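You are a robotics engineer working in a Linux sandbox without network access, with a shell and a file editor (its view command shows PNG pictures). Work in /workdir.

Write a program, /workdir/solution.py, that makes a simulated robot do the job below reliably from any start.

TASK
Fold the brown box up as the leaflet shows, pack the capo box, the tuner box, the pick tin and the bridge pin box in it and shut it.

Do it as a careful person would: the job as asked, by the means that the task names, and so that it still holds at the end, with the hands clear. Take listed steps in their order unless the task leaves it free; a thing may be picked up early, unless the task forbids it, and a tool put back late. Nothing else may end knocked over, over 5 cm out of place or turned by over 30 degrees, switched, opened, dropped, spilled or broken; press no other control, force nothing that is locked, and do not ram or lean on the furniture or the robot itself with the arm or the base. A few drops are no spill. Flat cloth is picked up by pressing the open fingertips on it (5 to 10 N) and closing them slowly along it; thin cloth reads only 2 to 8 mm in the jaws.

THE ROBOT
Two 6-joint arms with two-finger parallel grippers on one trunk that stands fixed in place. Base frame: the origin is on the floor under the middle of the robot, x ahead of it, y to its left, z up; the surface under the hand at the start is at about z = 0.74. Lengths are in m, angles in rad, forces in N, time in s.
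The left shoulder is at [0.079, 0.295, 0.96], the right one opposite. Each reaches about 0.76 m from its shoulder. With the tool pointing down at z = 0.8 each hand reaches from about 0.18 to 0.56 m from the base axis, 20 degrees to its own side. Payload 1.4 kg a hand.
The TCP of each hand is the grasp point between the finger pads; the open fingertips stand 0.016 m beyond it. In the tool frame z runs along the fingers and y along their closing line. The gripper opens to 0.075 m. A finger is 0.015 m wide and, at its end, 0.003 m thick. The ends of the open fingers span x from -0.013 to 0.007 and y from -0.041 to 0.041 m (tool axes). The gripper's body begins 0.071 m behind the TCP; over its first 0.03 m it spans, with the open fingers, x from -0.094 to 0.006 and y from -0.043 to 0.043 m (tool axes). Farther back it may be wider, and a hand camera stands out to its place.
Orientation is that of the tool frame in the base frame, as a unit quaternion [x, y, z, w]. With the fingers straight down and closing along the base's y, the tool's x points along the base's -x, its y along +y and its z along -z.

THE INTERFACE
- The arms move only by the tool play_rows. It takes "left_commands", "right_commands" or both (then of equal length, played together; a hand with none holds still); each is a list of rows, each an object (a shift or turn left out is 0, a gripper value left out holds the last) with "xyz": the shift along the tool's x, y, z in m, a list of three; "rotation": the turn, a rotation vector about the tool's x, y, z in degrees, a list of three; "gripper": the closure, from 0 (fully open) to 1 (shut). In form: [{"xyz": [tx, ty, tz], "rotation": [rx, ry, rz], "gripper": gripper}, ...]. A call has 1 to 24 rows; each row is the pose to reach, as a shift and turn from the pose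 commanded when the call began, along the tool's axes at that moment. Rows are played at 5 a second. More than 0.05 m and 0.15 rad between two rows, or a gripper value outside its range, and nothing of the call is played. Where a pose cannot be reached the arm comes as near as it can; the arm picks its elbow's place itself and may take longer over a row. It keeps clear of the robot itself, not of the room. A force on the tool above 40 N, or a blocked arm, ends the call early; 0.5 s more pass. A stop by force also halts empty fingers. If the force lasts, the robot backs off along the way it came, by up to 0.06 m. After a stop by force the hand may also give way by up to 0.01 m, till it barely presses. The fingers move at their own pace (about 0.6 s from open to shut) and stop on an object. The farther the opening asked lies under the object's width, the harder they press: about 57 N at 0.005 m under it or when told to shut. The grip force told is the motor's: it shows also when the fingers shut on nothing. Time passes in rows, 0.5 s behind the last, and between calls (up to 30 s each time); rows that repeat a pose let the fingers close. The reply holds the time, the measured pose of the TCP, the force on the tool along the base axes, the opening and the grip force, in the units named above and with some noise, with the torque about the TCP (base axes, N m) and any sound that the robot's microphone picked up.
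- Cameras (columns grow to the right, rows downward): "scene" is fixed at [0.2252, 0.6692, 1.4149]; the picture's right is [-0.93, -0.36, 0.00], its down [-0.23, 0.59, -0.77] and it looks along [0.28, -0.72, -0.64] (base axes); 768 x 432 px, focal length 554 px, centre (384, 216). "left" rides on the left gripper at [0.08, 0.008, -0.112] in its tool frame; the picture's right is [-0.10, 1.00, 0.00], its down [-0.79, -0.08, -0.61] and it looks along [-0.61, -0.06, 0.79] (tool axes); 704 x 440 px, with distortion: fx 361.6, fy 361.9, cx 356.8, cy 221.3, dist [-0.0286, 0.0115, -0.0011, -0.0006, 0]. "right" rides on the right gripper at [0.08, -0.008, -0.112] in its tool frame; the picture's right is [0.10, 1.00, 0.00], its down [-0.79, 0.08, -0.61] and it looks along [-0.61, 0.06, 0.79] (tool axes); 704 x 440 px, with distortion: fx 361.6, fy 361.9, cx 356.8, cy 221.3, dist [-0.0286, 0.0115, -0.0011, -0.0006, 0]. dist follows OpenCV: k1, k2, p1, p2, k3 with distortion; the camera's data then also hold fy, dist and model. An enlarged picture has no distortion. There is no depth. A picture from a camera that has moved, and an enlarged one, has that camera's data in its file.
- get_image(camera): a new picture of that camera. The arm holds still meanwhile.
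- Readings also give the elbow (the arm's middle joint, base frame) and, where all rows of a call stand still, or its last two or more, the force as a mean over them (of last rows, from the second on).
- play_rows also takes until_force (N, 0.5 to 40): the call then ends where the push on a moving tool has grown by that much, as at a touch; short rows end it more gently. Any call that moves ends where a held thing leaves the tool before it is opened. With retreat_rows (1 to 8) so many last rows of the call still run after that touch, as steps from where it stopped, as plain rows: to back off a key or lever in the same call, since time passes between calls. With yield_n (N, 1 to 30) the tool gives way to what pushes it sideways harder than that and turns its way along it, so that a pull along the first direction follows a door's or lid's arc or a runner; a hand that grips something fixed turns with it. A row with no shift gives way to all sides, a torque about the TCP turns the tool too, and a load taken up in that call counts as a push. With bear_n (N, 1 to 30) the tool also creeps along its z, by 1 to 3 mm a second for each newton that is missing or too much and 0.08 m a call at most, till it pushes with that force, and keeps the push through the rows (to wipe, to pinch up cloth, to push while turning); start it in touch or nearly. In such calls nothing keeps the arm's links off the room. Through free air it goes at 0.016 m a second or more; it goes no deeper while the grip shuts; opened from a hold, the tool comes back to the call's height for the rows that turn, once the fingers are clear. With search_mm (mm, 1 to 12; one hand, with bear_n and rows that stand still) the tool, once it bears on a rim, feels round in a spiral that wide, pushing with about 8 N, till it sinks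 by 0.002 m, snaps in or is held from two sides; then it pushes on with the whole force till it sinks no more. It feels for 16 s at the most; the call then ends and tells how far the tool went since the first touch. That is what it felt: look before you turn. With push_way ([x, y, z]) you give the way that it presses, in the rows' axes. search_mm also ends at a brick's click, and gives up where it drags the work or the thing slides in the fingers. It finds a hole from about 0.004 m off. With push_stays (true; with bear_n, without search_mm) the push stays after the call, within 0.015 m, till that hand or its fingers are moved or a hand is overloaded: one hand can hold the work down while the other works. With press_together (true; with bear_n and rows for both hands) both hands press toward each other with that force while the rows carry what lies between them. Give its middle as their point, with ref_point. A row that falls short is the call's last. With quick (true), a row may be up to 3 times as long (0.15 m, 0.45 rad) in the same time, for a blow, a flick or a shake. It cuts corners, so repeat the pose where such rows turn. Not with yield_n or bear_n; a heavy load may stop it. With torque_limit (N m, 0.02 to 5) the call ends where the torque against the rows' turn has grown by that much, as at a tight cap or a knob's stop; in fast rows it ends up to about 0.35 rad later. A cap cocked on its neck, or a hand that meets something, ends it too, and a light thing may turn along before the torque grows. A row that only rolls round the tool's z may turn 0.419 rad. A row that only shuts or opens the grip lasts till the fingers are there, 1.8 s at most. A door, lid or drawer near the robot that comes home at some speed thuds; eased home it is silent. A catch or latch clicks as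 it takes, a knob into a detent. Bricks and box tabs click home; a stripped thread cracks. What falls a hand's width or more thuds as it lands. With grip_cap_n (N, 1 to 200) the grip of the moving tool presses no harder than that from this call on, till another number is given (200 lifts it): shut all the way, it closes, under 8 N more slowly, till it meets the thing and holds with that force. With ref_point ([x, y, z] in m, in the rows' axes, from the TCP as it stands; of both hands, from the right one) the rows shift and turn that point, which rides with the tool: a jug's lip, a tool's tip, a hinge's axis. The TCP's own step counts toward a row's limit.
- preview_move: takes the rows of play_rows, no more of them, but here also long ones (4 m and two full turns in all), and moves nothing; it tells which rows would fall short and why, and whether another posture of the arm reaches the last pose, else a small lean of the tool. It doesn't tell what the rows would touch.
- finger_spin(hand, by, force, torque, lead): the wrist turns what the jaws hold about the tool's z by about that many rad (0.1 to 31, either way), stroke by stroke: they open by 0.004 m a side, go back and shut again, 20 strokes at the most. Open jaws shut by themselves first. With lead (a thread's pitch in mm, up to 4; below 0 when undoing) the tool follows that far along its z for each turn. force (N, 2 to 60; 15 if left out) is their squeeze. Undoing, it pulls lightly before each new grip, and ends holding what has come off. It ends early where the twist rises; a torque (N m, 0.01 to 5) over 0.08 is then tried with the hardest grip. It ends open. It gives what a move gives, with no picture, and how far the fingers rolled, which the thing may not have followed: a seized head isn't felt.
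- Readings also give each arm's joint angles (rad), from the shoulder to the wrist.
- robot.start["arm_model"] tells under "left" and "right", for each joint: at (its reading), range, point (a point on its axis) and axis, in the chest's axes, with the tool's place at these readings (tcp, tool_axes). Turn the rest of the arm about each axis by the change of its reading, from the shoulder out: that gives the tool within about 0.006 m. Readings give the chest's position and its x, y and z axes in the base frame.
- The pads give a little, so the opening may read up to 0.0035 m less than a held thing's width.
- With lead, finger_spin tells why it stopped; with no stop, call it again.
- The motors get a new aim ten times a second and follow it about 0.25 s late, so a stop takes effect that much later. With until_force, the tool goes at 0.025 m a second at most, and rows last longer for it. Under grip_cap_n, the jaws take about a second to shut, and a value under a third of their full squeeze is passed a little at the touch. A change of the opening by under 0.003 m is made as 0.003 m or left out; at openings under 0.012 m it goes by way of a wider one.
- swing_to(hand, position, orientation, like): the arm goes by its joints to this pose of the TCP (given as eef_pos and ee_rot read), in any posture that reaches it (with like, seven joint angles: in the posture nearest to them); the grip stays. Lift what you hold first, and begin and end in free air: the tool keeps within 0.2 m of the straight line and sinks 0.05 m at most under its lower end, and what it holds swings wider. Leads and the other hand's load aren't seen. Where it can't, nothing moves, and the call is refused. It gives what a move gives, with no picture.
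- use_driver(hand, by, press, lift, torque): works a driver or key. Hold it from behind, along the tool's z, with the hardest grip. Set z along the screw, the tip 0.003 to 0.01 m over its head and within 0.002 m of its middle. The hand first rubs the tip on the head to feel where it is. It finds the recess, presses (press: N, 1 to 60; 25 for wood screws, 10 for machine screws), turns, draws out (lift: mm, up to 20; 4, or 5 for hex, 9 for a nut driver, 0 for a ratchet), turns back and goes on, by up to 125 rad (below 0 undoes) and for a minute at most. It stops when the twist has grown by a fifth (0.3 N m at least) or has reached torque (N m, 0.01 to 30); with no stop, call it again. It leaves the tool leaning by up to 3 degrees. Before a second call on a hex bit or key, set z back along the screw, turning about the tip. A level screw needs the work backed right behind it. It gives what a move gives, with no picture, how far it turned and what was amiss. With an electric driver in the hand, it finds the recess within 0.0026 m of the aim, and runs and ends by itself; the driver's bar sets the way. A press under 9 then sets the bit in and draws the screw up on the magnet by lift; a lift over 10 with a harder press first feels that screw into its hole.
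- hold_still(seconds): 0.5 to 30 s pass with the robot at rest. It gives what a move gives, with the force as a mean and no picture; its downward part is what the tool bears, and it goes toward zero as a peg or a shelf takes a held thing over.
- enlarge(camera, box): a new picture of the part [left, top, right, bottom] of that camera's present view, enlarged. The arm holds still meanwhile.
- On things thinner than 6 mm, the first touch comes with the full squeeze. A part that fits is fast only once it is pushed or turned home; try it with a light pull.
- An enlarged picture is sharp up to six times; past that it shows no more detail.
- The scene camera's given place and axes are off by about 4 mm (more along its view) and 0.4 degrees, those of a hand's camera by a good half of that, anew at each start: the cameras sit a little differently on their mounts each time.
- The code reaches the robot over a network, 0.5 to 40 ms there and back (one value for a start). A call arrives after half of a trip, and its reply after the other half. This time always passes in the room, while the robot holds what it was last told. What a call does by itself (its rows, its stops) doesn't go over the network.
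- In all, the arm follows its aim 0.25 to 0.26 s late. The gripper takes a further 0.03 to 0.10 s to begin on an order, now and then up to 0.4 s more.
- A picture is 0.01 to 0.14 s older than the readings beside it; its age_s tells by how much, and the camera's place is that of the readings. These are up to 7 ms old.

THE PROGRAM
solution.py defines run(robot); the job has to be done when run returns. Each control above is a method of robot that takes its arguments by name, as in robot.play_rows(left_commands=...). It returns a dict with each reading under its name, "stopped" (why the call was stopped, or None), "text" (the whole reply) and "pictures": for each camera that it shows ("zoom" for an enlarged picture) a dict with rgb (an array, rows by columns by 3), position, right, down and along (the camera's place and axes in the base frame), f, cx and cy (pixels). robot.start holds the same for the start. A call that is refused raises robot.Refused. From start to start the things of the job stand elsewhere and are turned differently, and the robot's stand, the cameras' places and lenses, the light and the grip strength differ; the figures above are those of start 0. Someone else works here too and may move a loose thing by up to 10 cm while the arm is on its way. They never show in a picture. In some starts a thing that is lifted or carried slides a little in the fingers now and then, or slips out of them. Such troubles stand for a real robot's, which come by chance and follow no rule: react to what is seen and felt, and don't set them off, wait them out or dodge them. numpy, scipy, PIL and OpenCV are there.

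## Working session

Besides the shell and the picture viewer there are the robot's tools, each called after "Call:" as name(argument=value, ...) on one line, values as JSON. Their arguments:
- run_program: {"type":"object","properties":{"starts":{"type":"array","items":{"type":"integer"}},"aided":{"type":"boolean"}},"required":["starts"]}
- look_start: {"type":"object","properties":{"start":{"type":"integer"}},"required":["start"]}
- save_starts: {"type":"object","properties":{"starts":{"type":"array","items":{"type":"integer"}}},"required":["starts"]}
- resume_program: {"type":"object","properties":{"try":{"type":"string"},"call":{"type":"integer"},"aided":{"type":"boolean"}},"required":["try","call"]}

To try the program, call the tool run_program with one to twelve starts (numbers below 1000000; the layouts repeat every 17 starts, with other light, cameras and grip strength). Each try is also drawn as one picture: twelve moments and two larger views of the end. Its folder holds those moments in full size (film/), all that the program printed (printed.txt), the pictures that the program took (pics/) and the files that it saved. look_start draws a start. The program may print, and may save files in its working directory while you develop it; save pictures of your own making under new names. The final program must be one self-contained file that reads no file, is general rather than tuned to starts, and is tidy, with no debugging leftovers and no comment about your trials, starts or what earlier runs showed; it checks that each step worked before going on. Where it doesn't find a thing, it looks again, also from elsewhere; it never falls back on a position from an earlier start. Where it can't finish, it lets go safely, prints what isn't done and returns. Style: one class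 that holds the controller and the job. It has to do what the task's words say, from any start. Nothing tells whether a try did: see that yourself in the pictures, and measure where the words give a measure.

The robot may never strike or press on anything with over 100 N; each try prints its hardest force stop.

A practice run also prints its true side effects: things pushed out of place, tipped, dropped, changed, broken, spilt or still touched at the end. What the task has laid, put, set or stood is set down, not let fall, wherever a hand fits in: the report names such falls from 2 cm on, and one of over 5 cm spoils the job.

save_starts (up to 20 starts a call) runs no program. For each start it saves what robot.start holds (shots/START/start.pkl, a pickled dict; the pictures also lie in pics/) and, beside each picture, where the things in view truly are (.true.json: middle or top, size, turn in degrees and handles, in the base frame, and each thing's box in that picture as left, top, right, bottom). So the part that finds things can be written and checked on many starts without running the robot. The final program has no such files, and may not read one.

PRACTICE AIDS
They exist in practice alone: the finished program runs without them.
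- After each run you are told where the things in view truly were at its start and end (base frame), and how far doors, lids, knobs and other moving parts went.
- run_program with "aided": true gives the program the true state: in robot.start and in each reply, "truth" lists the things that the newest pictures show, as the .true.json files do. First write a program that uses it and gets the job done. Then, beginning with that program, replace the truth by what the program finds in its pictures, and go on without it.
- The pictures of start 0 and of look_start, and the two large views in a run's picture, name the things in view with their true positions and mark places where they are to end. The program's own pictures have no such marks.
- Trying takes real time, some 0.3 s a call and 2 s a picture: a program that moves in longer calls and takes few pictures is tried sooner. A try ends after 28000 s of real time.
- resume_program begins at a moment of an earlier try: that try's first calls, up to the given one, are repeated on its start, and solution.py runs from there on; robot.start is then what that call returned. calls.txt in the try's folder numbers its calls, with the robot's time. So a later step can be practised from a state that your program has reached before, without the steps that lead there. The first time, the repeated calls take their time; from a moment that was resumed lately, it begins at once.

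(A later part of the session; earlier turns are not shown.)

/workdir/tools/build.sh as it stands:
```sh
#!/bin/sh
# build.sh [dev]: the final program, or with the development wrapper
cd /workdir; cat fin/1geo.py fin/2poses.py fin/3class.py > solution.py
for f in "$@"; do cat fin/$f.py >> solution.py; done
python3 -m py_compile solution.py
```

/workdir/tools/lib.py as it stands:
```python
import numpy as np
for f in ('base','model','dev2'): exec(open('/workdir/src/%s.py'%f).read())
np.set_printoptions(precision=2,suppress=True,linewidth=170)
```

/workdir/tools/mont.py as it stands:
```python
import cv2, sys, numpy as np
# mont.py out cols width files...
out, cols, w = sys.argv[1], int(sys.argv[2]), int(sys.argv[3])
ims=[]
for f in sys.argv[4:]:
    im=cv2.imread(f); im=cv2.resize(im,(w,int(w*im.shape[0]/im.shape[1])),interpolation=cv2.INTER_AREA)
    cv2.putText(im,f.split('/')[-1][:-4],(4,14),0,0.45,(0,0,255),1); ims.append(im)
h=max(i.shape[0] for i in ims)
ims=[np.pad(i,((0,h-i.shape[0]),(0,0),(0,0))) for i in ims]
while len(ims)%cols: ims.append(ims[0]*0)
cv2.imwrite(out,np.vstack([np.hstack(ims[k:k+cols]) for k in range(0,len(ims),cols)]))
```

```bash
cd /workdir; for s in 0 8 1; do echo "--- $s"; grep -v "travel\|^  slide_blank:881" runs/066_start$s/printed.txt | head -34 | cut -c1-170; done
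```

```text
--- 0
== the calibration ()
calibrated t=74 cpu 9.9 box [408.1  53.5   7.1]
   left [-0.4 -1.3  0.3  1.4  1.7 -1.2] [-0.  -2.   1.9] [ 0.19 -0.29 -0.06] [ 0.7 -5.3 -3.1]
   right [ 1.  -1.7  0.3 -0.4  2.1 -2.6] [-0.1 -0.7 -1.3] [ 0.07  0.17 -0.05] [-0.8  5.3 -4.2]
look[43] t=77 cpu 0.6 box 407 54 7.2 off -5 4 1 
== placing the blank ()
         l tip [ 4. 60. 65.] err [-0.  0.  1.] gap 0.0 | r tip [ 1. 60. 65.] err [-4.  0.  1.] gap 0.0
  slide_blank:877 c48 t=83 box 412 50 z741 yaw 6 tilt 0 
         l tip [-3. 64.  3.] err [-7.  4. -1.] gap 0.0 | r tip [-2. 62.  3.] err [-6.  2. -1.] gap 0.0
  slide_blank:880 c49 t=84 box 412 47 z741 yaw 6 tilt 0 
         l tip [ 0. 62.  3.] err [-4.  2. -1.] gap 0.0 | r tip [ 2. 61.  3.] err [-2.  1. -1.] gap 0.0
         l tip [ 6. 60. 53.] err [ 2. -0. -1.] gap 0.0 | r tip [ 4. 57. 54.] err [ 0. -3. -0.] gap 0.0
look[50] t=88 cpu 0.6 box 407 51 6.8 off -5 4 1 
== the left side (1,)
look[71] t=138 cpu 0.8 box 407 50 7.1 off -5 4 1 Lside=88 Rside=10 Lfear=-34 Lbear=-34
== the right side (-1,)
   >> call 80 t=156.1 stopped: stopped in row 10 (right hand): the held thing left the tool; the commanded pose is now the measured one
look[82] t=165 cpu 0.7 box 407 49 7.2 off -5 3 1 Lside=88 Rside=84(80) Lfear=-35 Rfear=-8 Lbear=-34 Rbear=-7
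== the right ears (-1,)
look[95] t=196 cpu 0.6 box 407 49 7.1 off -5 3 1 Lside=88 Rside=84(80) Lfear=-35 Rfear=77 Lbear=-35 Rbear=85
== the left ears (1,)
look[108] t=227 cpu 0.7 box 407 49 7.3 off -5 3 1 Lside=91(87) Rside=85(80) Lfear=85 Rfear=78 Lbear=85 Rbear=84
== creasing the ends (1,)
look[123] t=264 cpu 0.9 box 406 46 7.4 off -4 3 0 front=20 inner=62 back=13 lid=4 Lside=91(87) Rside=85(79) Lfear=85 Rfear=77 Lbear=85 Rbear=84
== the front wall (-1,)
Trouble with the front wall: the front wall is not in the right hand
look[146] t=299 cpu 3.2 box 427 46 13.4 off -0 4 0 front=48(51) top=6(1) inner=59 back=7(15) lid=10 tuck=-4 Lside=90(86) Rside=81 Lfear=45(84) Rfear=55(80) Lbear=85 Rbear
== the right ears (-1,)
look[159] t=322 cpu 0.8 box 428 45 15.6 off -3 3 1 front=51 top=7(1) inner=58 back=7 lid=7 tuck=-3 Lside=81(71) Rside=85(80) Lfear=48(84) Rfear=77(80) Lbear=85 Rbear=97(8
== the left ears (1,)
look[169] t=343 cpu 0.7 box 431 48 12.4 off -5 4 0 front=53 top=8(1) inner=55(60) back=9 lid=6 Lside=90(86) Rside=81(74) Lfear=85 Rfear=75 Lbear=85 Rbear=97(83)
== the front wall (-1,)
Trouble with the front wall: the front wall is not in the right hand
look[192] t=376 cpu 1.9 box 444 44 17.8 off -4 4 1 front=51(54) top=20(1) inner=45(60) back=10 lid=4 Lside=90(86) Rside=86(80) Lfear=85 Rfear=78 Lbear=85 Rbear=85 Rwing=4
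--- 8
== the calibration ()
calibrated t=74 cpu 10.0 box [297.8  53.5  -9.7]
   left [-0.7 -1.8  1.   0.9  1.3 -4.2] [ 2.4 -1.1  1.7] [0.23 0.15 0.17] [ 0.9 -4.8 -3.4]
   right [-0.2 -1.8  1.6 -1.6 -0.6  3.2] [-1.7 -0.3  4.1] [-0.03 -0.07 -0.07] [-0.7  4.7 -0.9]
look[43] t=77 cpu 0.6 box 297 54 -9.5 off -4 6 1 
== placing the blank ()
         l tip [71. 64. 65.] err [-3.  4.  1.] gap 0.0 | r tip [75. 60. 65.] err [1. 0. 1.] gap 0.0
  slide_blank:877 c48 t=83 box 301 48 z741 yaw -10 tilt 0 
         l tip [69. 63.  4.] err [-5.  3. -0.] gap 0.0 | r tip [68. 65.  3.] err [-6.  5. -1.] gap 0.0
  slide_blank:880 c49 t=86 box 338 46 z741 yaw -10 tilt 0 
         l tip [69. 65.  3.] err [-5.  5. -1.] gap 0.0 | r tip [71. 64.  1.] err [-3.  4. -3.] gap 0.0
         l tip [77. 62. 51.] err [ 3.  2. -3.] gap 0.0 | r tip [76. 59. 53.] err [ 2. -1. -1.] gap 0.0
look[50] t=91 cpu 0.6 box 334 52 -9.6 off -4 6 0 
== placing the blank ()
         l tip [53. 64. 62.] err [-4.  4. -2.] gap 0.0 | r tip [56. 59. 65.] err [-2. -1.  1.] gap 0.0
  slide_blank:877 c55 t=96 box 338 46 z741 yaw -10 tilt 0 
         l tip [53. 64.  4.] err [-5.  4. -0.] gap 0.0 | r tip [52. 66.  3.] err [-5.  6. -1.] gap 0.0
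  slide_blank:880 c56 t=98 box 353 42 z741 yaw -9 tilt 0 
         l tip [53. 66.  4.] err [-4.  6. -0.] gap 0.0 | r tip [53. 65.  2.] err [-4.  5. -2.] gap 0.0
         l tip [61. 63. 52.] err [ 3.  3. -2.] gap 0.0 | r tip [60. 61. 56.] err [3. 1. 2.] gap 0.0
look[57] t=103 cpu 0.6 box 349 47 -8.2 off -4 5 1 
== placing the blank ()
         l tip [46. 60. 64.] err [-3. -0. -0.] gap 0.0 | r tip [47. 61. 64.] err [-2.  1.  0.] gap 0.0
  slide_blank:877 c62 t=108 box 353 42 z741 yaw -9 tilt 0 
         l tip [44. 60.  3.] err [-5.  0. -1.] gap 0.0 | r tip [42. 63.  2.] err [-7.  3. -2.] gap 0.0
  slide_blank:880 c63 t=110 box 361 40 z741 yaw -9 tilt 0 
         l tip [42. 62.  4.] err [-7.  2. -0.] gap 0.0 | r tip [46. 63.  3.] err [-3.  3. -1.] gap 0.0
         l tip [54. 60. 52.] err [ 5. -0. -2.] gap 0.0 | r tip [53. 59. 53.] err [ 4. -1. -1.] gap 0.0
look[64] t=114 cpu 0.7 box 358 45 -8.1 off -4 5 1 
== the left side (1,)
look[83] t=163 cpu 0.7 box 357 44 -7.6 off -4 5 0 Lside=87 Rside=10 Lfear=-30 Lbear=-29
== the right side (-1,)
   >> call 89 t=171.3 stopped: stopped in row 12 (right hand): the force on the tool passed its limit at 40 N (the readings are from after th
Trouble with the right side: stopped in row 12 (right hand): the force on the tool passed its limit at 40 N (the readings are from after the stop); the commanded pose is 
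--- 1
== the calibration ()
calibrated t=73 cpu 10.2 box [462.5   8.7  -8.8]
   left [-0.5 -1.7  0.4 -0.6 -1.6  1.2] [ 0.7 -2.3 -2. ] [-0.25  0.02  0.1 ] [-0.2 -2.7 -4.3]
   right [-0.3 -1.4  0.8 -0.4  1.4 -3. ] [ 0.3 -2.3  4.5] [-0.05  0.07 -0.17] [ 0.2  3.  -2.4]
look[43] t=76 cpu 0.6 box 461 9 -8.7 off -2 -5 0 
== placing the blank ()
         l tip [-37.  64.  64.] err [-2.  4. -0.] gap 0.0 | r tip [-32.  62.  67.] err [3. 2. 3.] gap 0.0
  slide_blank:877 c48 t=82 box 463 14 z741 yaw -9 tilt 0 
         l tip [-42.  62.   2.] err [-7.  2. -2.] gap 0.0 | r tip [-40.  67.   2.] err [-5.  7. -2.] gap 0.0
  slide_blank:880 c49 t=84 box 455 16 z741 yaw -6 tilt 0 
         l tip [-32.  64.   3.] err [ 3.  4. -1.] gap 0.0 | r tip [-32.  62.   3.] err [ 3.  2. -1.] gap 0.0
         l tip [-31.  63.  53.] err [ 4.  3. -1.] gap 0.0 | r tip [-30.  61.  52.] err [ 5.  1. -2.] gap 0.0
look[50] t=88 cpu 0.6 box 449 12 -4.3 off -1 -5 -0 
== placing the blank ()
         l tip [-30.  63.  64.] err [-2.  3.  0.] gap 0.0 | r tip [-27.  63.  65.] err [1. 3. 1.] gap 0.0
  slide_blank:877 c55 t=94 box 450 17 z741 yaw -4 tilt 0 
         l tip [-35.  63.   3.] err [-7.  3. -1.] gap 0.0 | r tip [-32.  66.   2.] err [-4.  6. -2.] gap 0.0
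  slide_blank:880 c56 t=95 box 448 17 z741 yaw -4 tilt 0 
         l tip [-28.  62.   3.] err [ 0.  2. -1.] gap 0.0 | r tip [-26.  64.   4.] err [ 3.  4. -0.] gap 0.0
         l tip [-25.  61.  52.] err [ 3.  1. -2.] gap 0.0 | r tip [-23.  62.  53.] err [ 5.  2. -1.] gap 0.0
look[57] t=99 cpu 0.6 box 445 12 -4.2 off -3 -5 -0 
== the left side (1,)
look[78] t=149 cpu 0.8 box 445 10 -3.9 off -2 -6 0 Lside=87 Rside=10 Lfear=-38 Lbear=-37
== the right side (-1,)
look[88] t=174 cpu 0.7 box 445 11 -3.9 off -2 -5 0 Lside=87 Rside=89 Lfear=-38 Rfear=-35 Lbear=-37 Rbear=-36
== the left ears (1,)
look[101] t=204 cpu 0.6 box 445 11 -3.9 off -2 -5 0 Lside=92(88) Rside=89(86) Lfear=85 Rfear=-34 Lbear=85 Rbear=-36
== the right ears (-1,)
look[114] t=236 cpu 0.7 box 445 11 -3.8 off -2 -5 0 Lside=93(88) Rside=92(87) Lfear=84 Rfear=85 Lbear=85 Rbear=85
== creasing the ends (1,)
   >> call 122 t=245.1 right hand out of reach, approached as far as the arm can: row 1 (row 1: the arm would meet the robot's body; short by 0.021 m and 0.0 rad)
Trouble with creasing the ends: a pose was out of reach
   >> call 124 t=246.9 right hand out of reach, approached as far as the arm can: row 1 (row 1: the arm would meet the robot's body; short by 0.012 m and 0.017 rad)
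   >> call 125 t=248.0 stopped: stopped (right hand): the arm was blocked; the commanded pose is now the measured one
```

```bash
cd /workdir; grep -v "travel\|^  slide_blank\|l tip" runs/066_start8/printed.txt | sed -n 11,36p | cut -c1-150; cat tools/dry2.py; cat tools/map.py
```

```text
look[64] t=114 cpu 0.7 box 358 45 -8.1 off -4 5 1 
== the left side (1,)
look[83] t=163 cpu 0.7 box 357 44 -7.6 off -4 5 0 Lside=87 Rside=10 Lfear=-30 Lbear=-29
== the right side (-1,)
   >> call 89 t=171.3 stopped: stopped in row 12 (right hand): the force on the tool passed its limit at 40 N (the readings are from after th
Trouble with the right side: stopped in row 12 (right hand): the force on the tool passed its limit at 40 N (the readings are from after the stop); th
look[94] t=180 cpu 1.2 box 356 45 -7.6 off -5 6 0 Lside=87 Rside=11 Lfear=-30 Lbear=-29
== the right side (-1,)
   >> call 100 t=188.7 stopped: stopped in row 12 (right hand): the force on the tool passed its limit at 40 N (the readings are from after th
Trouble with the right side: stopped in row 12 (right hand): the force on the tool passed its limit at 40 N (the readings are from after the stop); th
look[105] t=198 cpu 1.2 box 356 44 -7.6 off -5 4 0 Lside=87 Rside=12 Lfear=-30 Lbear=-29
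== the right side (-1,)
   >> call 111 t=206.0 stopped: stopped in row 12 (right hand): the force on the tool passed its limit at 40 N (the readings are from after th
Trouble with the right side: stopped in row 12 (right hand): the force on the tool passed its limit at 40 N (the readings are from after the stop); th
look[116] t=215 cpu 1.3 box 356 45 -7.7 off -5 5 0 Lside=87 Rside=11 Lfear=-30 Lbear=-29
== the right side (-1,)
   >> call 122 t=223.9 stopped: stopped in row 12 (right hand): the force on the tool passed its limit at 40 N (the readings are from after th
Trouble with the right side: stopped in row 12 (right hand): the force on the tool passed its limit at 40 N (the readings are from after the stop); th
look[127] t=233 cpu 1.1 box 356 45 -7.7 off -5 5 0 Lside=87 Rside=11 Lfear=-30 Lbear=-29
== the right side (-1,)
look[137] t=258 cpu 0.7 box 356 46 -7.7 off -5 6 0 Lside=87 Rside=89 Lfear=-30 Rfear=-36 Lbear=-29 Rbear=-36
== the left ears (1,)
look[150] t=290 cpu 0.9 box 357 46 -7.8 off -4 5 0 Lside=90(85) Rside=90(86) Lfear=82 Rfear=-34 Lbear=83 Rbear=-37
== the right ears (-1,)
look[163] t=321 cpu 0.9 box 357 46 -7.7 off -4 6 0 Lside=91(85) Rside=92(87) Lfear=82 Rfear=85 Lbear=82 Rbear=85
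== creasing the ends (1,)
# kinematic dry run of the steps; import and call trial()
import sys, pickle, numpy as np
G={}; exec(''.join(open('/workdir/fin/%s.py'%f).read() for f in ('1geo','2poses','3class')),G); globals().update(G)
START=pickle.load(open('/workdir/shots/0/start.pkl','rb'))
LAY=[(.412,.05,6),(.463,.014,-9),(.346,.003,7),(.424,.08,10),(.331,.044,-7),(.425,.002,1),(.39,-.003,-8),(.432,.007,14),(.301,.048,-10),(.429,-.022,19),(.343,-.073,16),(.366,-.052,10),(.356,-.105,-14),(.42,-.018,-3),(.381,-.081,-5),(.355,-.131,13),(.365,-.007,-20)]
def apart(one, two):
    (a, ra), (b, rb) = one, two
    u, v, w = (a[:, 1] - a[:, 0])[:, None], (b[:, 1] - b[:, 0])[None], a[:, None, 0] - b[None, :, 0]
    uu, uv, vv, uw, vw = ((x * y).sum(-1) for x, y in ((u, u), (u, v), (v, v), (u, w), (v, w)))
    s = np.clip((uv * vw - vv * uw) / (uu * vv - uv * uv + 1e-14), 0, 1)
    t = np.clip((uv * s + vw) / vv, 0, 1)
    s = np.clip((uv * t - uw) / uu, 0, 1)
    return (np.linalg.norm(w + s[..., None] * u - t[..., None] * v, axis=-1) - ra[:, None] - rb).min()
BODY=np.array([(x, y, z) for x in (-0.094, 0.006) for y in (-0.043, 0.043) for z in (-0.071, -0.1)] + [(x, y, -0.12 + z) for x in (0.066, 0.11) for y in (-0.02, 0.02) for z in (-0.02, 0.02)])
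class Fake:
    Refused=KeyError
    start=START
class Dry(BoxPacker):
    def __init__(s,box):
        super().__init__(Fake()); s.box=lying(*box); s.t=0; s.reset(); s.intravel=False; s.now={}
        for h in HAND: s.goal[h]=s.placed(h,s.lookout(h)); s.now[h]=s.goal[h]; s.gap[h]=0
    def reset(s): s.w=dict(reach=(9,),j6=(9,),arms=(9,),plate=(9,),hit=(9,),low=(9,)); s.n=0
    def note(s,k,v,*info):
        if v<s.w[k][0]: s.w[k]=(v,s.line,*info)
    def joints(s,h): return joints_for(h,s.now[h])[0] if hasattr(s,'now') else super().joints(h)
    def aim(s,h,t,push,lead=0): return t
    def settle(s,*h): pass
    def holds(s,*a): pass
    def call(s,c,**k): s.t+=1.5
    def in_short_rows(s,r,g): return r,g
    def travel(s,*a):
        s.intravel=True; super().travel(*a); s.intravel=False
    def play(s,rows,gaps):
        f=sys._getframe()
        while f.f_code.co_name in('play','move','travel'): f=f.f_back
        s.line='%s:%d'%(f.f_code.co_name,f.f_lineno)
        n=len(next(iter(rows.values()))); s.t+=n/5+.5*np.ceil(n/24); fr=panel_frames(s.box,s.folds)
        for k in range(0,n):
            for h in rows: s.now[h]=rows[h][k]
            if k%2 and k<n-1: continue
            g={h:gaps[h][k] if h in gaps else s.gap[h] for h in HAND}; Q={h:joints_for(h,s.now[h]) for h in HAND}
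            s.note('arms',apart(*[shell(h,Q[h][0],g[h]) for h in HAND]))
            for h in rows:
                q,m=Q[h]; s.note('reach',m,h,q.round(2)); s.note('j6',2.059-abs(q[5]),h)
                p=carry(s.now[h],np.vstack([finger_points(g[h])[::3],BODY]))
                s.note('plate',np.maximum(p[:,0]-0.166,p[:,2]-0.875).min(),h)
                if s.intravel:
                    s.note('low',p[:,2].min()-TABLE,h)
                    for F,o,part in zip(fr,OUTLINES,PARTS):
                        l=carry(inv(F),p)*1000; i=inside(o,l)
                        if i.any(): s.note('hit',abs(l[i,2]-1.4).min()/1000,h,part)
    def look(s): s.travel(1,*(to(s.lookout(h),gap=0) for h in HAND))
def prepared(box,stage):
    d=Dry(box)
    for h in HAND:
        if stage>=1: d.expect(h,side=18)
        if stage>=2: d.expect(h,side=86,fear=-22,bear=-22)
        if stage>=3: d.expect(h,side=87,fear=85,bear=85)
        if stage>=4: d.expect(back=15,front=20,inner=59)
        if stage>=5: d.expect(front=89,top=82,inner=97); d.clicks=2
        if stage>=6: d.expect(back=45,lid=42)
        if stage>=8: d.expect(h,wing=92)
        if stage>=9: d.expect(tuck=50)
    return d
STAGE=dict(first=0,second=1,fold_ears=2,crease_ends=3,roll_front=4,latch=5,raise_lid=5,wing1=6,wing2=7,fold_tuck=8,shut=9)
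def trial(box,op,s):
    d=prepared(box,STAGE[op])
    if op=='wing2': d.expect(-s,wing=92)
    getattr(d,dict(first='fold_side',second='fold_side',wing1='fold_wing',wing2='fold_wing').get(op,op))(s); d.look()
    return d
def brief(d):
    w=d.w; return '%5.2f %4.2f %3.0f %4.0f'%(w['reach'][0],w['j6'][0],w['arms'][0]*1000,w['plate'][0]*1000)
if __name__=='__main__':
    np.set_printoptions(suppress=True)
    if sys.argv[1]=='one':
        box=[float(x) for x in sys.argv[2:5]]
        for op in sys.argv[5:] or STAGE:
            d=trial(box,op,1); print(op,'t=%.0f'%d.t,*['%s %.3f %s;'%(k,v[0],' '.join(map(str,v[1:]))) for k,v in d.w.items()])
    else:
        ops=sys.argv[1:]; print('reach j6 arms plate:',*ops)
        for k,b in enumerate(LAY): print('%2d %.3f %6.3f %3d'%(k,*b),*['| '+' / '.join(brief(trial(b,op,s)) for s in HAND) for op in ops])
import sys; sys.path.insert(0,'/workdir/tools')
from dry2 import *
from multiprocessing import Pool
xs=[float(x) for x in sys.argv[1].split(',')]; ys=(0,0.05,0.1); yaws=(-12,-5,0,5,12)
def one(a):
    w=trial(a[0],a[1],a[2]).w; m=[(w['reach'][0],'r'),(w['j6'][0]-0.12,'j'),(w['plate'][0]*10+0.03,'p'),(w['arms'][0]*20+0.1,'a')]
    v,c=min(m); return '%3.0f%s'%(max(v*100,-99),c)
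for op in sys.argv[2:]:
    print(op,' (s=+1/s=-1) yaws',yaws)
    with Pool(2) as P: R=P.map(one,[((x,y,a),op,s) for x in xs for y in ys for a in yaws for s in HAND])
    R=iter(R)
    for x in xs:
        for y in ys: print(' %.3f %.2f '%(x,y),'  '.join(next(R)+'/'+next(R) for a in yaws))
```

```bash
cd /workdir; for v in 370 385 400 415; do sed -i "s/max(0, 1000 \* self.box\[0, 3\] - [0-9]*)/max(0, 1000 * self.box[0, 3] - $v)/" fin/3class.py; echo == $v; for b in "0.43 0.01 -4" "0.43 0.01 4" "0.42 0.04 4" "0.42 0.04 -4"; do python3 tools/dry2.py one $b crease_ends | cut -c1-230; done; done; sed -i "s/max(0, 1000 \* self.box\[0, 3\] - [0-9]*)/max(0, 1000 * self.box[0, 3] - 370)/" fin/3class.py
```

```text
== 370
crease_ends t=35 reach 0.146 crease_ends:952 1 [0.48 0.74 1.18 1.39 1.48 0.41]; j6 1.146 crease_ends:962 -1; arms 0.027 crease_ends:965; plate 0.015 crease_ends:959 -1; hit 0.081 take_side:940 1 ('floor', 0); low 0.082 take_side:9
crease_ends t=36 reach 0.157 crease_ends:962 -1 [ 0.55  1.    1.1   1.38  0.97 -1.09]; j6 0.973 crease_ends:962 -1; arms 0.027 crease_ends:965; plate 0.020 crease_ends:959 -1; hit 0.081 take_side:940 1 ('floor', 0); low 0.082 take
crease_ends t=36 reach 0.149 crease_ends:962 -1 [ 0.61  1.03  1.05  1.36  0.95 -1.01]; j6 1.050 crease_ends:962 -1; arms 0.026 crease_ends:965; plate 0.017 crease_ends:959 -1; hit 0.081 take_side:940 1 ('floor', 0); low 0.082 take
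crease_ends t=35 reach 0.180 crease_ends:952 1 [0.42 0.68 1.28 1.36 1.49 0.35]; j6 1.229 crease_ends:962 -1; arms 0.027 crease_ends:965; plate 0.015 crease_ends:959 -1; hit 0.081 take_side:940 1 ('floor', 0); low 0.082 take_side:9
== 385
crease_ends t=35 reach 0.093 crease_ends:957 1 [0.45 1.16 0.98 1.44 1.39 0.35]; j6 1.146 crease_ends:962 -1; arms 0.027 crease_ends:965; plate 0.018 crease_ends:959 -1; hit 0.081 take_side:940 1 ('floor', 0); low 0.082 take_side:9
crease_ends t=36 reach 0.157 crease_ends:962 -1 [ 0.55  1.    1.1   1.38  0.97 -1.09]; j6 0.973 crease_ends:962 -1; arms 0.027 crease_ends:965; plate 0.029 crease_ends:959 -1; hit 0.081 take_side:940 1 ('floor', 0); low 0.082 take
crease_ends t=36 reach 0.149 crease_ends:962 -1 [ 0.61  1.03  1.05  1.36  0.95 -1.01]; j6 1.050 crease_ends:962 -1; arms 0.026 crease_ends:965; plate 0.026 crease_ends:959 -1; hit 0.081 take_side:940 1 ('floor', 0); low 0.082 take
crease_ends t=35 reach 0.134 crease_ends:952 1 [0.41 0.75 1.17 1.4  1.49 0.34]; j6 1.229 crease_ends:962 -1; arms 0.027 crease_ends:965; plate 0.017 crease_ends:959 -1; hit 0.081 take_side:940 1 ('floor', 0); low 0.082 take_side:9
== 400
crease_ends t=35 reach 0.006 crease_ends:957 1 [0.44 1.24 0.81 1.53 1.39 0.34]; j6 1.146 crease_ends:962 -1; arms 0.027 crease_ends:965; plate 0.027 crease_ends:959 -1; hit 0.081 take_side:940 1 ('floor', 0); low 0.082 take_side:9
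crease_ends t=36 reach 0.111 crease_ends:952 1 [0.45 0.8  1.07 1.43 1.46 0.52]; j6 0.973 crease_ends:962 -1; arms 0.027 crease_ends:965; plate 0.029 crease_ends:959 -1; hit 0.081 take_side:940 1 ('floor', 0); low 0.082 take_side:9
crease_ends t=36 reach 0.148 crease_ends:952 1 [0.39 0.74 1.18 1.39 1.47 0.46]; j6 1.050 crease_ends:962 -1; arms 0.026 crease_ends:965; plate 0.029 crease_ends:959 -1; hit 0.081 take_side:940 1 ('floor', 0); low 0.082 take_side:9
crease_ends t=35 reach 0.067 crease_ends:957 1 [0.38 1.17 0.95 1.47 1.42 0.29]; j6 1.229 crease_ends:962 -1; arms 0.027 crease_ends:965; plate 0.027 crease_ends:959 -1; hit 0.081 take_side:940 1 ('floor', 0); low 0.082 take_side:9
== 415
crease_ends t=35 reach -0.122 crease_ends:957 1 [0.43 1.36 0.56 1.66 1.4  0.33]; j6 1.146 crease_ends:962 -1; arms 0.027 crease_ends:965; plate 0.029 crease_ends:959 -1; hit 0.081 take_side:940 1 ('floor', 0); low 0.082 take_side:
crease_ends t=36 reach 0.049 crease_ends:957 1 [0.42 1.22 0.85 1.49 1.34 0.45]; j6 0.973 crease_ends:962 -1; arms 0.027 crease_ends:965; plate 0.035 crease_ends:959 -1; hit 0.081 take_side:940 1 ('floor', 0); low 0.082 take_side:9
crease_ends t=36 reach 0.098 crease_ends:952 1 [0.38 0.81 1.06 1.44 1.47 0.45]; j6 1.050 crease_ends:962 -1; arms 0.026 crease_ends:965; plate 0.036 crease_ends:959 -1; hit 0.081 take_side:940 1 ('floor', 0); low 0.082 take_side:9
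crease_ends t=35 reach -0.027 crease_ends:957 1 [0.37 1.26 0.76 1.56 1.42 0.28]; j6 1.229 crease_ends:962 -1; arms 0.027 crease_ends:965; plate 0.028 crease_ends:959 -1; hit 0.081 take_side:940 1 ('floor', 0); low 0.082 take_side:
```

```bash
cd /workdir; cat > fin/opts.py <<'E'
STOP, STOP_AT, TRACE, SNAP, WATCH, PATCH = ("the",), 2, ("the front",), True, ("front","top","inner","side","fear"), "packer.tries={}; globals().update(STOP=('the right','the left','the lid','the tabs','creas','the front'),STOP_AT=2); packer.tries={k:1 for k in ['the right ears','the left ears','the lid','the tabs','creasing the ends']}"
E
sh tools/build.sh 9dev
```

```text
(no output)
```

Call:
resume_program(try="066_start0", call=123, aided=true)

```text
start 0: the program ran to its end; ended at 297 s after 40 calls; force stops 0; side effects: none; picture: runs/067_start0/film.png
truly, at the start (base frame, m): brown box middle [0.412, 0.05, 0.741], turned -84.0 degrees; capo box middle [0.492, 0.26, 0.749], turned -39.0 degrees; brown box inside top [0.414, 0.05, 0.743], turned -84.0 degrees; tuner box middle [0.325, -0.184, 0.749], turned -121.0 degrees; pick tin middle [0.646, 0.278, 0.748], turned -124.0 degrees; bridge pin box middle [0.654, -0.116, 0.748], turned 15.0 degrees; brown box left front ear middle [0.306, 0.148, 0.741], turned to -0.0 degrees (shut 90.0, open 0.0); brown box left side middle [0.4, 0.159, 0.741], turned to 0.0 degrees (shut 90.0, open 0.0); brown box left back ear middle [0.491, 0.169, 0.741], turned to 0.0 degrees (shut 90.0, open 0.0); brown box front wall middle [0.321, 0.04, 0.741], turned to -0.0 degrees (shut 90.0, open 0.0); patch lead middle [0.353, -0.4, 0.743]; power lead middle [0.353, -0.488, 0.743]; brown box wall top middle [0.295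, 0.037, 0.741], turned to -0.0 degrees (shut 90.0, open 0.0); brown box inner wall middle [0.27, 0.034, 0.741], turned to 0.0 degrees (shut 90.0, open 0.0); power lead middle [0.353, -0.312, 0.743]; brown box back wall middle [0.503, 0.06, 0.741], turned to -0.0 degrees (shut 90.0, open 0.0)
truly, at the end (base frame, m): brown box middle [0.398, 0.041, 0.741], turned -83.0 degrees; capo box middle [0.492, 0.26, 0.749], turned -39.0 degrees; brown box inside top [0.399, 0.041, 0.743], turned -83.0 degrees; tuner box middle [0.325, -0.184, 0.749], turned -121.0 degrees; pick tin middle [0.646, 0.278, 0.748], turned -124.0 degrees; bridge pin box middle [0.654, -0.116, 0.748], turned 15.0 degrees; brown box right side middle [0.408, -0.049, 0.764], turned to 80.4 degrees (shut 90.0, open 0.0); brown box right front ear middle [0.334, -0.03, 0.768], turned to 79.8 degrees (shut 90.0, open 0.0); brown box left side middle [0.388, 0.128, 0.764], turned to 86.5 degrees (shut 90.0, open 0.0); brown box inner wall middle [0.306, 0.03, 0.802], turned to 62.6 degrees (shut 90.0, open 0.0); brown box left front ear middle [0.323, 0.092, 0.766], turned to 84.5 degrees (shut 90.0, open 0.0); brown box left back ear middle [0.457, 0.11, 0.765], turned to 86.1 degrees (shut 90.0, open 0.0); brown box wall top middle [0.299, 0.029, 0.78], turned to 0.8 degrees (shut 90.0, open 0.0); brown box right back ear middle [0.473, -0.016, 0.768], turned to 83.0 degrees (shut 90.0, open 0.0); brown box front wall middle [0.315, 0.031, 0.759], turned to 51.6 degrees (shut 90.0, open 0.0); brown box left lid wing middle [0.562, 0.159, 0.77], turned to 0.6 degrees (shut 90.0, open 0.0)
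truly, parts that move: brown box left front ear turns from 90 (shut) to 0 (open) degrees: -0 at the start, -58.5 to 164.2 on the way, 84.5 at the end; brown box left side turns from 90 (shut) to 0 (open) degrees: 0 at the start, 0 to 155.7 on the way, 86.5 at the end; brown box left back ear turns from 90 (shut) to 0 (open) degrees: 0 at the start, -58.4 to 168.9 on the way, 86.1 at the end; brown box front wall turns from 90 (shut) to 0 (open) degrees: -0 at the start, -3.5 to 92.2 on the way, 51.6 at the end; brown box wall top turns from 90 (shut) to 0 (open) degrees: -0 at the start, -1.2 to 9.7 on the way, 0.8 at the end; brown box inner wall turns from 90 (shut) to 0 (open) degrees: 0 at the start, -1.5 to 118.4 on the way, 62.6 at the end; brown box back wall turns from 90 (shut) to 0 (open) degrees: -0 at the start, -0.5 to 45.6 on the way, 15 at the end; brown box right side turns from 90 (shut) to 0 (open) degrees: 0 at the start, 0 to 144.4 on the way, 80.4 at the end
         l tip [39. 88. 20.] err [-1.  1. -4.] gap 2.1 | r tip [-108.   42.   67.] err [ 2. -0.  3.] gap 38.7
  roll_front:982 c140 t=281 box 414 42 z741 yaw 8 tilt 0 Lside=89 inner=71 top=2 Rfear=82 front=66 Lfear=88 Rside=75
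         l tip [39. 88. 20.] err [-1.  1. -4.] gap 2.1 | r tip [-80.  41.  65.] err [ 3. -1.  3.] gap 41.6
  roll_front:982 c142 t=282 box 414 42 z741 yaw 8 tilt 0 Lside=89 Rfear=95 inner=84 top=5 front=83 Rside=75 Lfear=89
         l tip [39. 88. 20.] err [-1.  1. -4.] gap 2.1 | r tip [-56.  40.  53.] err [ 4. -2.  4.] gap 38.5
  roll_front:982 c144 t=283 box 414 42 z741 yaw 8 tilt 0 Lside=89 Rfear=105 top=5 inner=88 front=91 Rside=78 Lfear=91
         l tip [39. 88. 20.] err [-1.  1. -4.] gap 2.1 | r tip [-51.  39.  47.] err [ 6. -3. 11.] gap 33.0
  roll_front:982 c146 t=284 box 414 42 z741 yaw 8 tilt 0 Lside=88 Rfear=106 top=3 inner=91 front=92 Rside=79 Lfear=113
         l tip [39. 88. 20.] err [-1.  1. -4.] gap 2.1 | r tip [-52.  40.  47.] err [ 7. -2. 19.] gap 28.1
  roll_front:982 c148 t=285 box 414 42 z741 yaw 8 tilt 0 Lside=88 top=6 Rfear=108 inner=90 front=92 Lfear=140 Rside=81
         l tip [39. 88. 19.] err [-1.  1. -4.] gap 2.1 | r tip [-54.  39.  49.] err [ 8. -3. 26.] gap 18.2
  roll_front:982 c150 t=287 box 414 43 z741 yaw 9 tilt 0 Lside=89 top=6 Rfear=108 inner=93 front=92 Lfear=134 Rside=82
         l tip [39. 88. 19.] err [-1.  1. -4.] gap 2.1 | r tip [-55.  38.  52.] err [ 9. -4. 32.] gap 11.4
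Trouble with the front wall: the front wall is not in the right hand
  let_go:761 c153 t=289 box 398 41 z741 yaw 7 tilt 0 Lside=87 inner=113 Rfear=89 top=8 Rside=84 front=87 Lfear=89
         l tip [26. 97.  6.] err [-13.   9. -13.] gap 26.0 | r tip [-31.  30.  38.] err [ 3. -1. -0.] gap 23.9
  let_go:764 c155 t=291 box 398 41 z741 yaw 7 tilt 0 Lside=86 Lfear=84 Rfear=80 inner=63 Rside=80 front=52
         l tip [27. 96.  7.] err [-12.   8. -12.] gap 26.0 | r tip [-42.  70. 134.] err [ 2. -2.  0.] gap 23.9
  let_go:764 c158 t=294 box 398 41 z741 yaw 7 tilt 0 Lside=86 Lfear=84 inner=63 front=52 Rside=80 Rfear=80
         l tip [ 20. 107. 111.] err [ 1. -1. -4.] gap 26.0 | r tip [-58. 143. 190.] err [ 2.  2. -5.] gap 23.9
look[160] t=297 cpu 1.4 box 394 44 7.2 off -4 3 0 front=50 top=9(1) inner=56(63) back=10 lid=6 tuck=80 Lside=90(86) Rside=86(80) Lfear=42(84) Rfear=76(80) Lbear=85 Rbear=87(83) Rwing=4
stop before the left ears
end c163 t=297 box 398 41 z741 yaw 7 tilt 0 Rside=80 Rfear=80 Lside=86 inner=63 Lfear=84 front=52
```

```bash
cd /workdir; head -16 runs/067_start0/printed.txt; ls runs/067_start0/pics | grep png | tail -22; python3 tools/mont.py tmp/m.png 3 520 $(ls runs/067_start0/pics/*zoom*.png | tail -15 | head -12); sed -n 133,180p src/ops.py
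```

```text
look[123] t=264 cpu 0.8 box 406 46 7.3 off -4 3 0 front=20 inner=62 back=12 lid=5 Lside=91(87) Rside=85(79) Lfear=85 Rfear=77 Lbear=85 Rbear=84
== the front wall (-1,)
  travel:721 c127 t=268 box 410 43 z741 yaw 7 tilt 0 Lside=87 inner=60 Rfear=77 Lfear=84 front=22 Rside=79
         l tip [14. 89. 82.] err [-3.  1. -2.] gap 40.0 | r tip [-132.   40.   90.] err [-1. -2.  2.] gap 0.0
  take_side:941 c128 t=269 box 410 43 z741 yaw 7 tilt 0 Lside=87 inner=60 Rfear=77 Lfear=84 front=22
         l tip [36. 90. 21.] err [-4.  3. -3.] gap 40.0 | r tip [-131.   39.   90.] err [-0. -3.  2.] gap 0.0
  roll_front:975 c132 t=273 box 410 43 z742 yaw 6 tilt 0 Lside=89 Rfear=77 inner=60 front=22 Lfear=84 Rside=79
         l tip [39. 88. 21.] err [-1.  1. -3.] gap 2.1 | r tip [-125.   48.    6.] err [-4.  6. -2.] gap 0.0
  roll_front:977 c134 t=276 box 414 42 z743 yaw 9 tilt 1 Rfear=91 Lside=90 front=91 inner=60 Rside=76 Lfear=91
         l tip [37. 88. 19.] err [-3.  1. -4.] gap 2.1 | r tip [-65.  44.  44.] err [9. 2. 8.] gap 0.0
  roll_front:978 c136 t=278 box 414 42 z741 yaw 9 tilt 0 Lside=89 inner=60 Rfear=77 front=45 Lfear=86 Rside=76
         l tip [39. 88. 20.] err [-1.  1. -4.] gap 2.1 | r tip [-126.   37.   64.] err [ 3. -5.  0.] gap 32.0
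  roll_front:982 c138 t=280 box 414 42 z741 yaw 9 tilt 0 Lside=89 inner=62 Rfear=77 front=48 Lfear=86 Rside=76
         l tip [39. 88. 20.] err [-1.  1. -4.] gap 2.1 | r tip [-108.   42.   67.] err [ 2. -0.  3.] gap 38.7
  roll_front:982 c140 t=281 box 414 42 z741 yaw 8 tilt 0 Lside=89 inner=71 top=2 Rfear=82 front=66 Lfear=88 Rside=75
         l tip [39. 88. 20.] err [-1.  1. -4.] gap 2.1 | r tip [-80.  41.  65.] err [ 3. -1.  3.] gap 41.6
156_left.png
157_right.png
160_zoom.png
164_zoom.png
167_zoom.png
169_zoom.png
171_zoom.png
173_zoom.png
175_zoom.png
177_zoom.png
179_zoom.png
181_zoom.png
183_zoom.png
186_zoom.png
189_zoom.png
192_zoom.png
195_left.png
196_right.png
def profile(f, t, i, h, c):
    """Outer points (u, z in m) of the front wall at h, its top corners, and of the inner wall at c from its crease."""
    ang = {"front": f, "top": t, "inner": i}
    return np.array([carry(folded(n, ang), (u / 1000, 0, 0))[::2] for n, u in (("front", -69.1 - h), ("front", -114.1), ("top", -120.9), ("inner", -120.9 - c))])


def jaws(a, s, point, tilt, gap, push, v=42):
    """The rear fingertip's inner edge at (u, z)."""
    R = rot("y", -tilt) @ lean(18, 0, 90)
    return dict(pose=a.P(s, at((point[0] * 1000, v, point[1] * 1000), R, TIP + (0, gap / 2, 0))), gap=gap, push=a.F(s, np.r_[push[0], 0, -push[1], 0, push[2:], 0, 0][:6]))


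def raising(a, s, f, F, clear=0):
    tilt = 35
    n = np.array([np.cos(np.radians(tilt)), np.sin(np.radians(tilt))])
    p = profile(f, 2, 57, 36, 0)
    way = np.radians(min(tilt, 90 - f))
    tip = p[0] + n * (((p[:3] - p[0]) @ n - (0.0025, 0.0035, 0.004)).min() - clear / 1000)
    tip += max(0, 0.008 - tip[1]) * np.array([-n[1] / n[0], 1])
    return jaws(a, s, tip, tilt, 0, (F * np.cos(way), -F * np.sin(way)))


def rolling(a, s, f, t, i, tilt, loose, push, c=30, clear=0):
    p = profile(f, t, i, 0, c)
    n = np.array([np.cos(np.radians(tilt)), np.sin(np.radians(tilt))])
    wall = np.array([np.sin(np.radians(f)), np.cos(np.radians(f))])
    d = np.radians(f + t + i)
    tip = p[3] - (clear / 1000 + 0.0025 * max(0, np.sin(d - np.radians(tilt)))) * np.array([np.sin(d), np.cos(d)])
    return jaws(a, s, tip, tilt, max(0, (tip - p[0]) @ wall / (n @ wall) + loose / 1000), push)


def heard(a, me):
    print("    gap", a.last[me + "_finger_gap"], a.last[me + "_gripper_force"])


def roll_over(a, s):
    me, other = HAND[s], HAND[-s]
    first = rolling(a, s, 42, 0, 0, 25, 0, (0, 0), clear=8, c=32); first["gap"] = 0.03
    a.move(**{me: [{**first, "pose": pose((0, 0, 0.05)) @ first["pose"]}, first]}, turn=0.14, step=0.025); a.state("ready")
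    save(a, "b")
    for f, t, i, tilt, loose, push in ((65, 2, 2, 15, 15, (1.5, -0.5)), (90, 4, 3, 15, 20, (3, 0.5)), (90, 15, 8, 20, 15, (5, 2.5)), (90, 35, 6, 25, 15, (3.8, 3.3)), (90, 65, 6, 25, 12, (1.8, 3.8)), (90, 95, 8, 22, 6, (0.5, 5)), (90, 108, 15, 20, 1, (0.5, 8)), (90, 105, 40, 16, 0, (1, 7)), (90, 92, 72, 10, -1, (2, 6, 0.05)), (90, 90, 90, 3, -2, (2, 6, 0.08))):
        a.move(**{me: [rolling(a, s, f, t, i, tilt, loose, push, c=32 if t + i < 130 else 28)]}, rest=1); a.state("roll %d %d" % (f, t + i)); heard(a, me)
    a.tell(me)
    a.move(**{me: dict(gap=0)}, rest=2); a.state("squeezed"); heard(a, me)
    a.move(**{me: [dict(push=(0, 0, 0), gap=0.03), {}, pose((0, 0, 0.06)) @ a.goal[me]]}); a.state("open")
    a.zoom((-60, 0, 30), 200)
```

View /workdir/tmp/m.png

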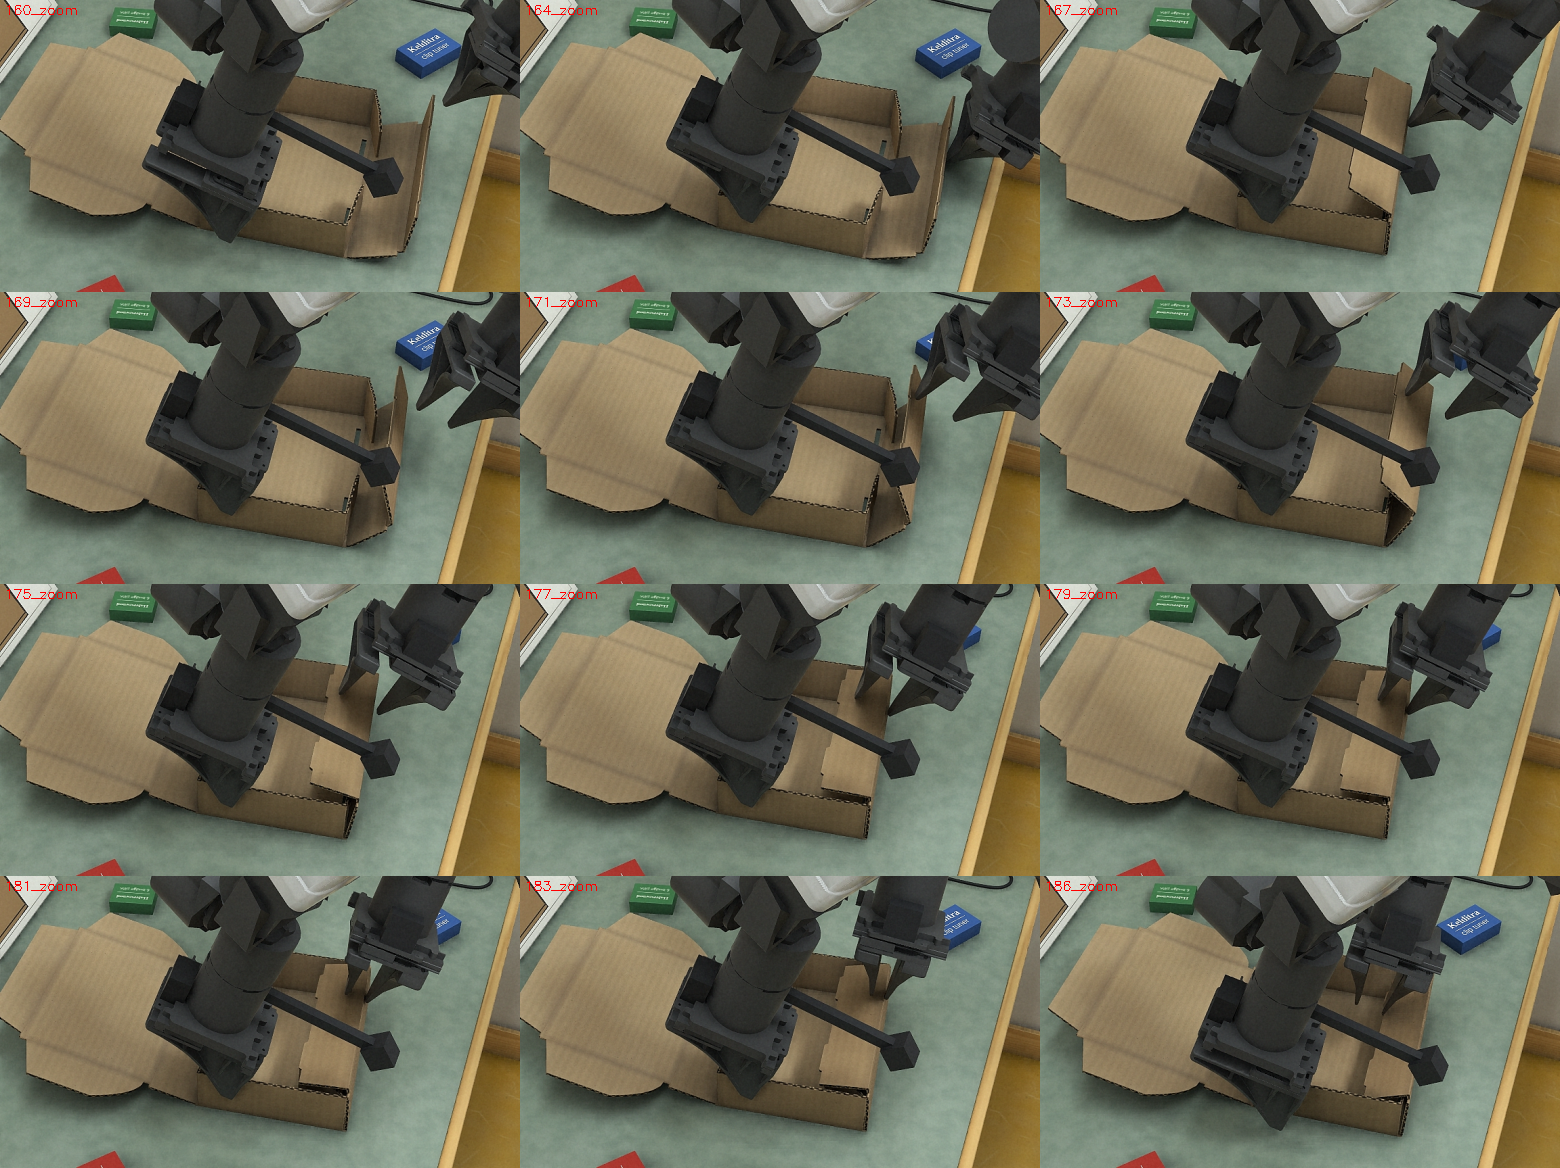

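```bash
cd /workdir; grep -l preview_move src/*.py runs/*/solution.py | head; cat $(grep -l preview_move src/*.py | tail -1) | head -70; head -c 1500 tools/clearfit.py
```

```text
src/exp1.py
src/exp15.py
src/exp19.py
runs/005_start0/solution.py
runs/015_start0/solution.py
runs/026_start0/solution.py
runs/032_start0/solution.py
import re
def run(robot):
    np.set_printoptions(suppress=True, linewidth=150)
    a = Arms(robot)
    a.swing("right", pose((0.2, -0.5, 1.0), DOWN))
    for spin in (90, 0):
        a.swing("left", pose((0.36, 0.1, 0.92), lean(0, 0, spin)))
        for g in (1, 0):
            a.last = robot.play_rows(left_commands=[{"gripper": g}] * 4)
            for front in (-10, 0, 15, 30):
                out = []
                for z in (0.75, 0.78, 0.81, 0.84, 0.87, 0.90):
                    R = lean(10, front, spin)
                    ds = [inv(a.cmd["left"]) @ at((x * 1000, 60, z * 1000), R) for x in (0.4, 0.12)]
                    r = robot.preview_move(left_commands=[{"xyz": d[:3, 3].tolist(), "rotation": np.degrees(rotvec(d[:3, :3])).tolist()} for d in ds])
                    m = re.findall(r"row 2[^)]*?short by ([\d.]+) m", r["text"])
                    if not out and front == -10 and g and spin: print(r["text"][:500], list(r))
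                    out.append(0.12 + float(m[-1]) if m else 0)
                print(spin, g, front, np.round(out, 3))
exec(open('/workdir/tools/lib.py').read())
import pickle
from scipy.optimize import least_squares
D=pickle.load(open('runs/026_start0/clear.pkl','rb'))
# link index (0 upper,1 fore,2 wrist,3 palm,4 tool), p0, p1, r, follows gap (y sign)
C=[(4,(0,2,10),(-3,10,-52),9,1),(4,(0,2,10),(-85,10,-55),9,1),(4,(-3,12,-58),(-85,12,-58),14,1),
   (4,(-44,-25,-75),(-44,25,-75),30,0),(4,(-44,0,-90),(-44,0,-170),33,0),(4,(-44,0,-123),(80,0,-120),10,0),(4,(85,0,-118),(88,0,-122),24,0),
   (2,(0,0,0),(0,0,-70),38,0),(2,(0,0,-74),(45,0,-74),33,0),(1,(0,0,60),(245,0,60),38,0)]
x0=np.array([[*c[1],*c[2],c[3]] for c in C],float)
def segs(X,F,gap):
    A=[];R=[]
    for c,x in zip(C,X):
        for s in ((1,-1) if c[4] else (1,)):
            p=x[:6].reshape(2,3)/1000*(1,s,1)+(0,s*c[4]*gap/2,0)
            A.append(np.einsum('nij,kj->nki',F[:,c[0],:3,:3],p) if np.ndim(gap)==0 else None); A[-1]=A[-1]+F[:,c[0],None,:3,3]; R.append(x[6]/1000)
    return np.stack(A,1),np.array(R)
def segdist(a,b):
    p,u=a[:,:,None,0],(a[:,:,1]-a[:,:,0])[:,:,None]; q,v=b[:,None,:,0],(b[:,:,1]-b[:,:,0])[:,None]
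    w=p-q; A=(u*u).sum(-1)+1e-12;B=(u*v).sum(-1);Cc=(v*v).sum(-1)+1e-12;Dd=(u*w).sum(-1);E=(v*w).sum(-1)
    s=np.clip((B*E-Cc*Dd)/(A*Cc-B*B+1e-14),0,1); t=np.clip((B*s+E)/Cc,0,1); s=np.clip((B*t-Dd)/A,0,1)
    return np.linalg.norm(w+s[...,None]*u-t[...,None]*v,axis=-1)
groups={}
for d in D:
    if d['row'] is None: T,kind=d['poses'][::-3],0
    elif 'other arm' in d['why'] and d['row']>1 and d['short'][0]<0.0
```

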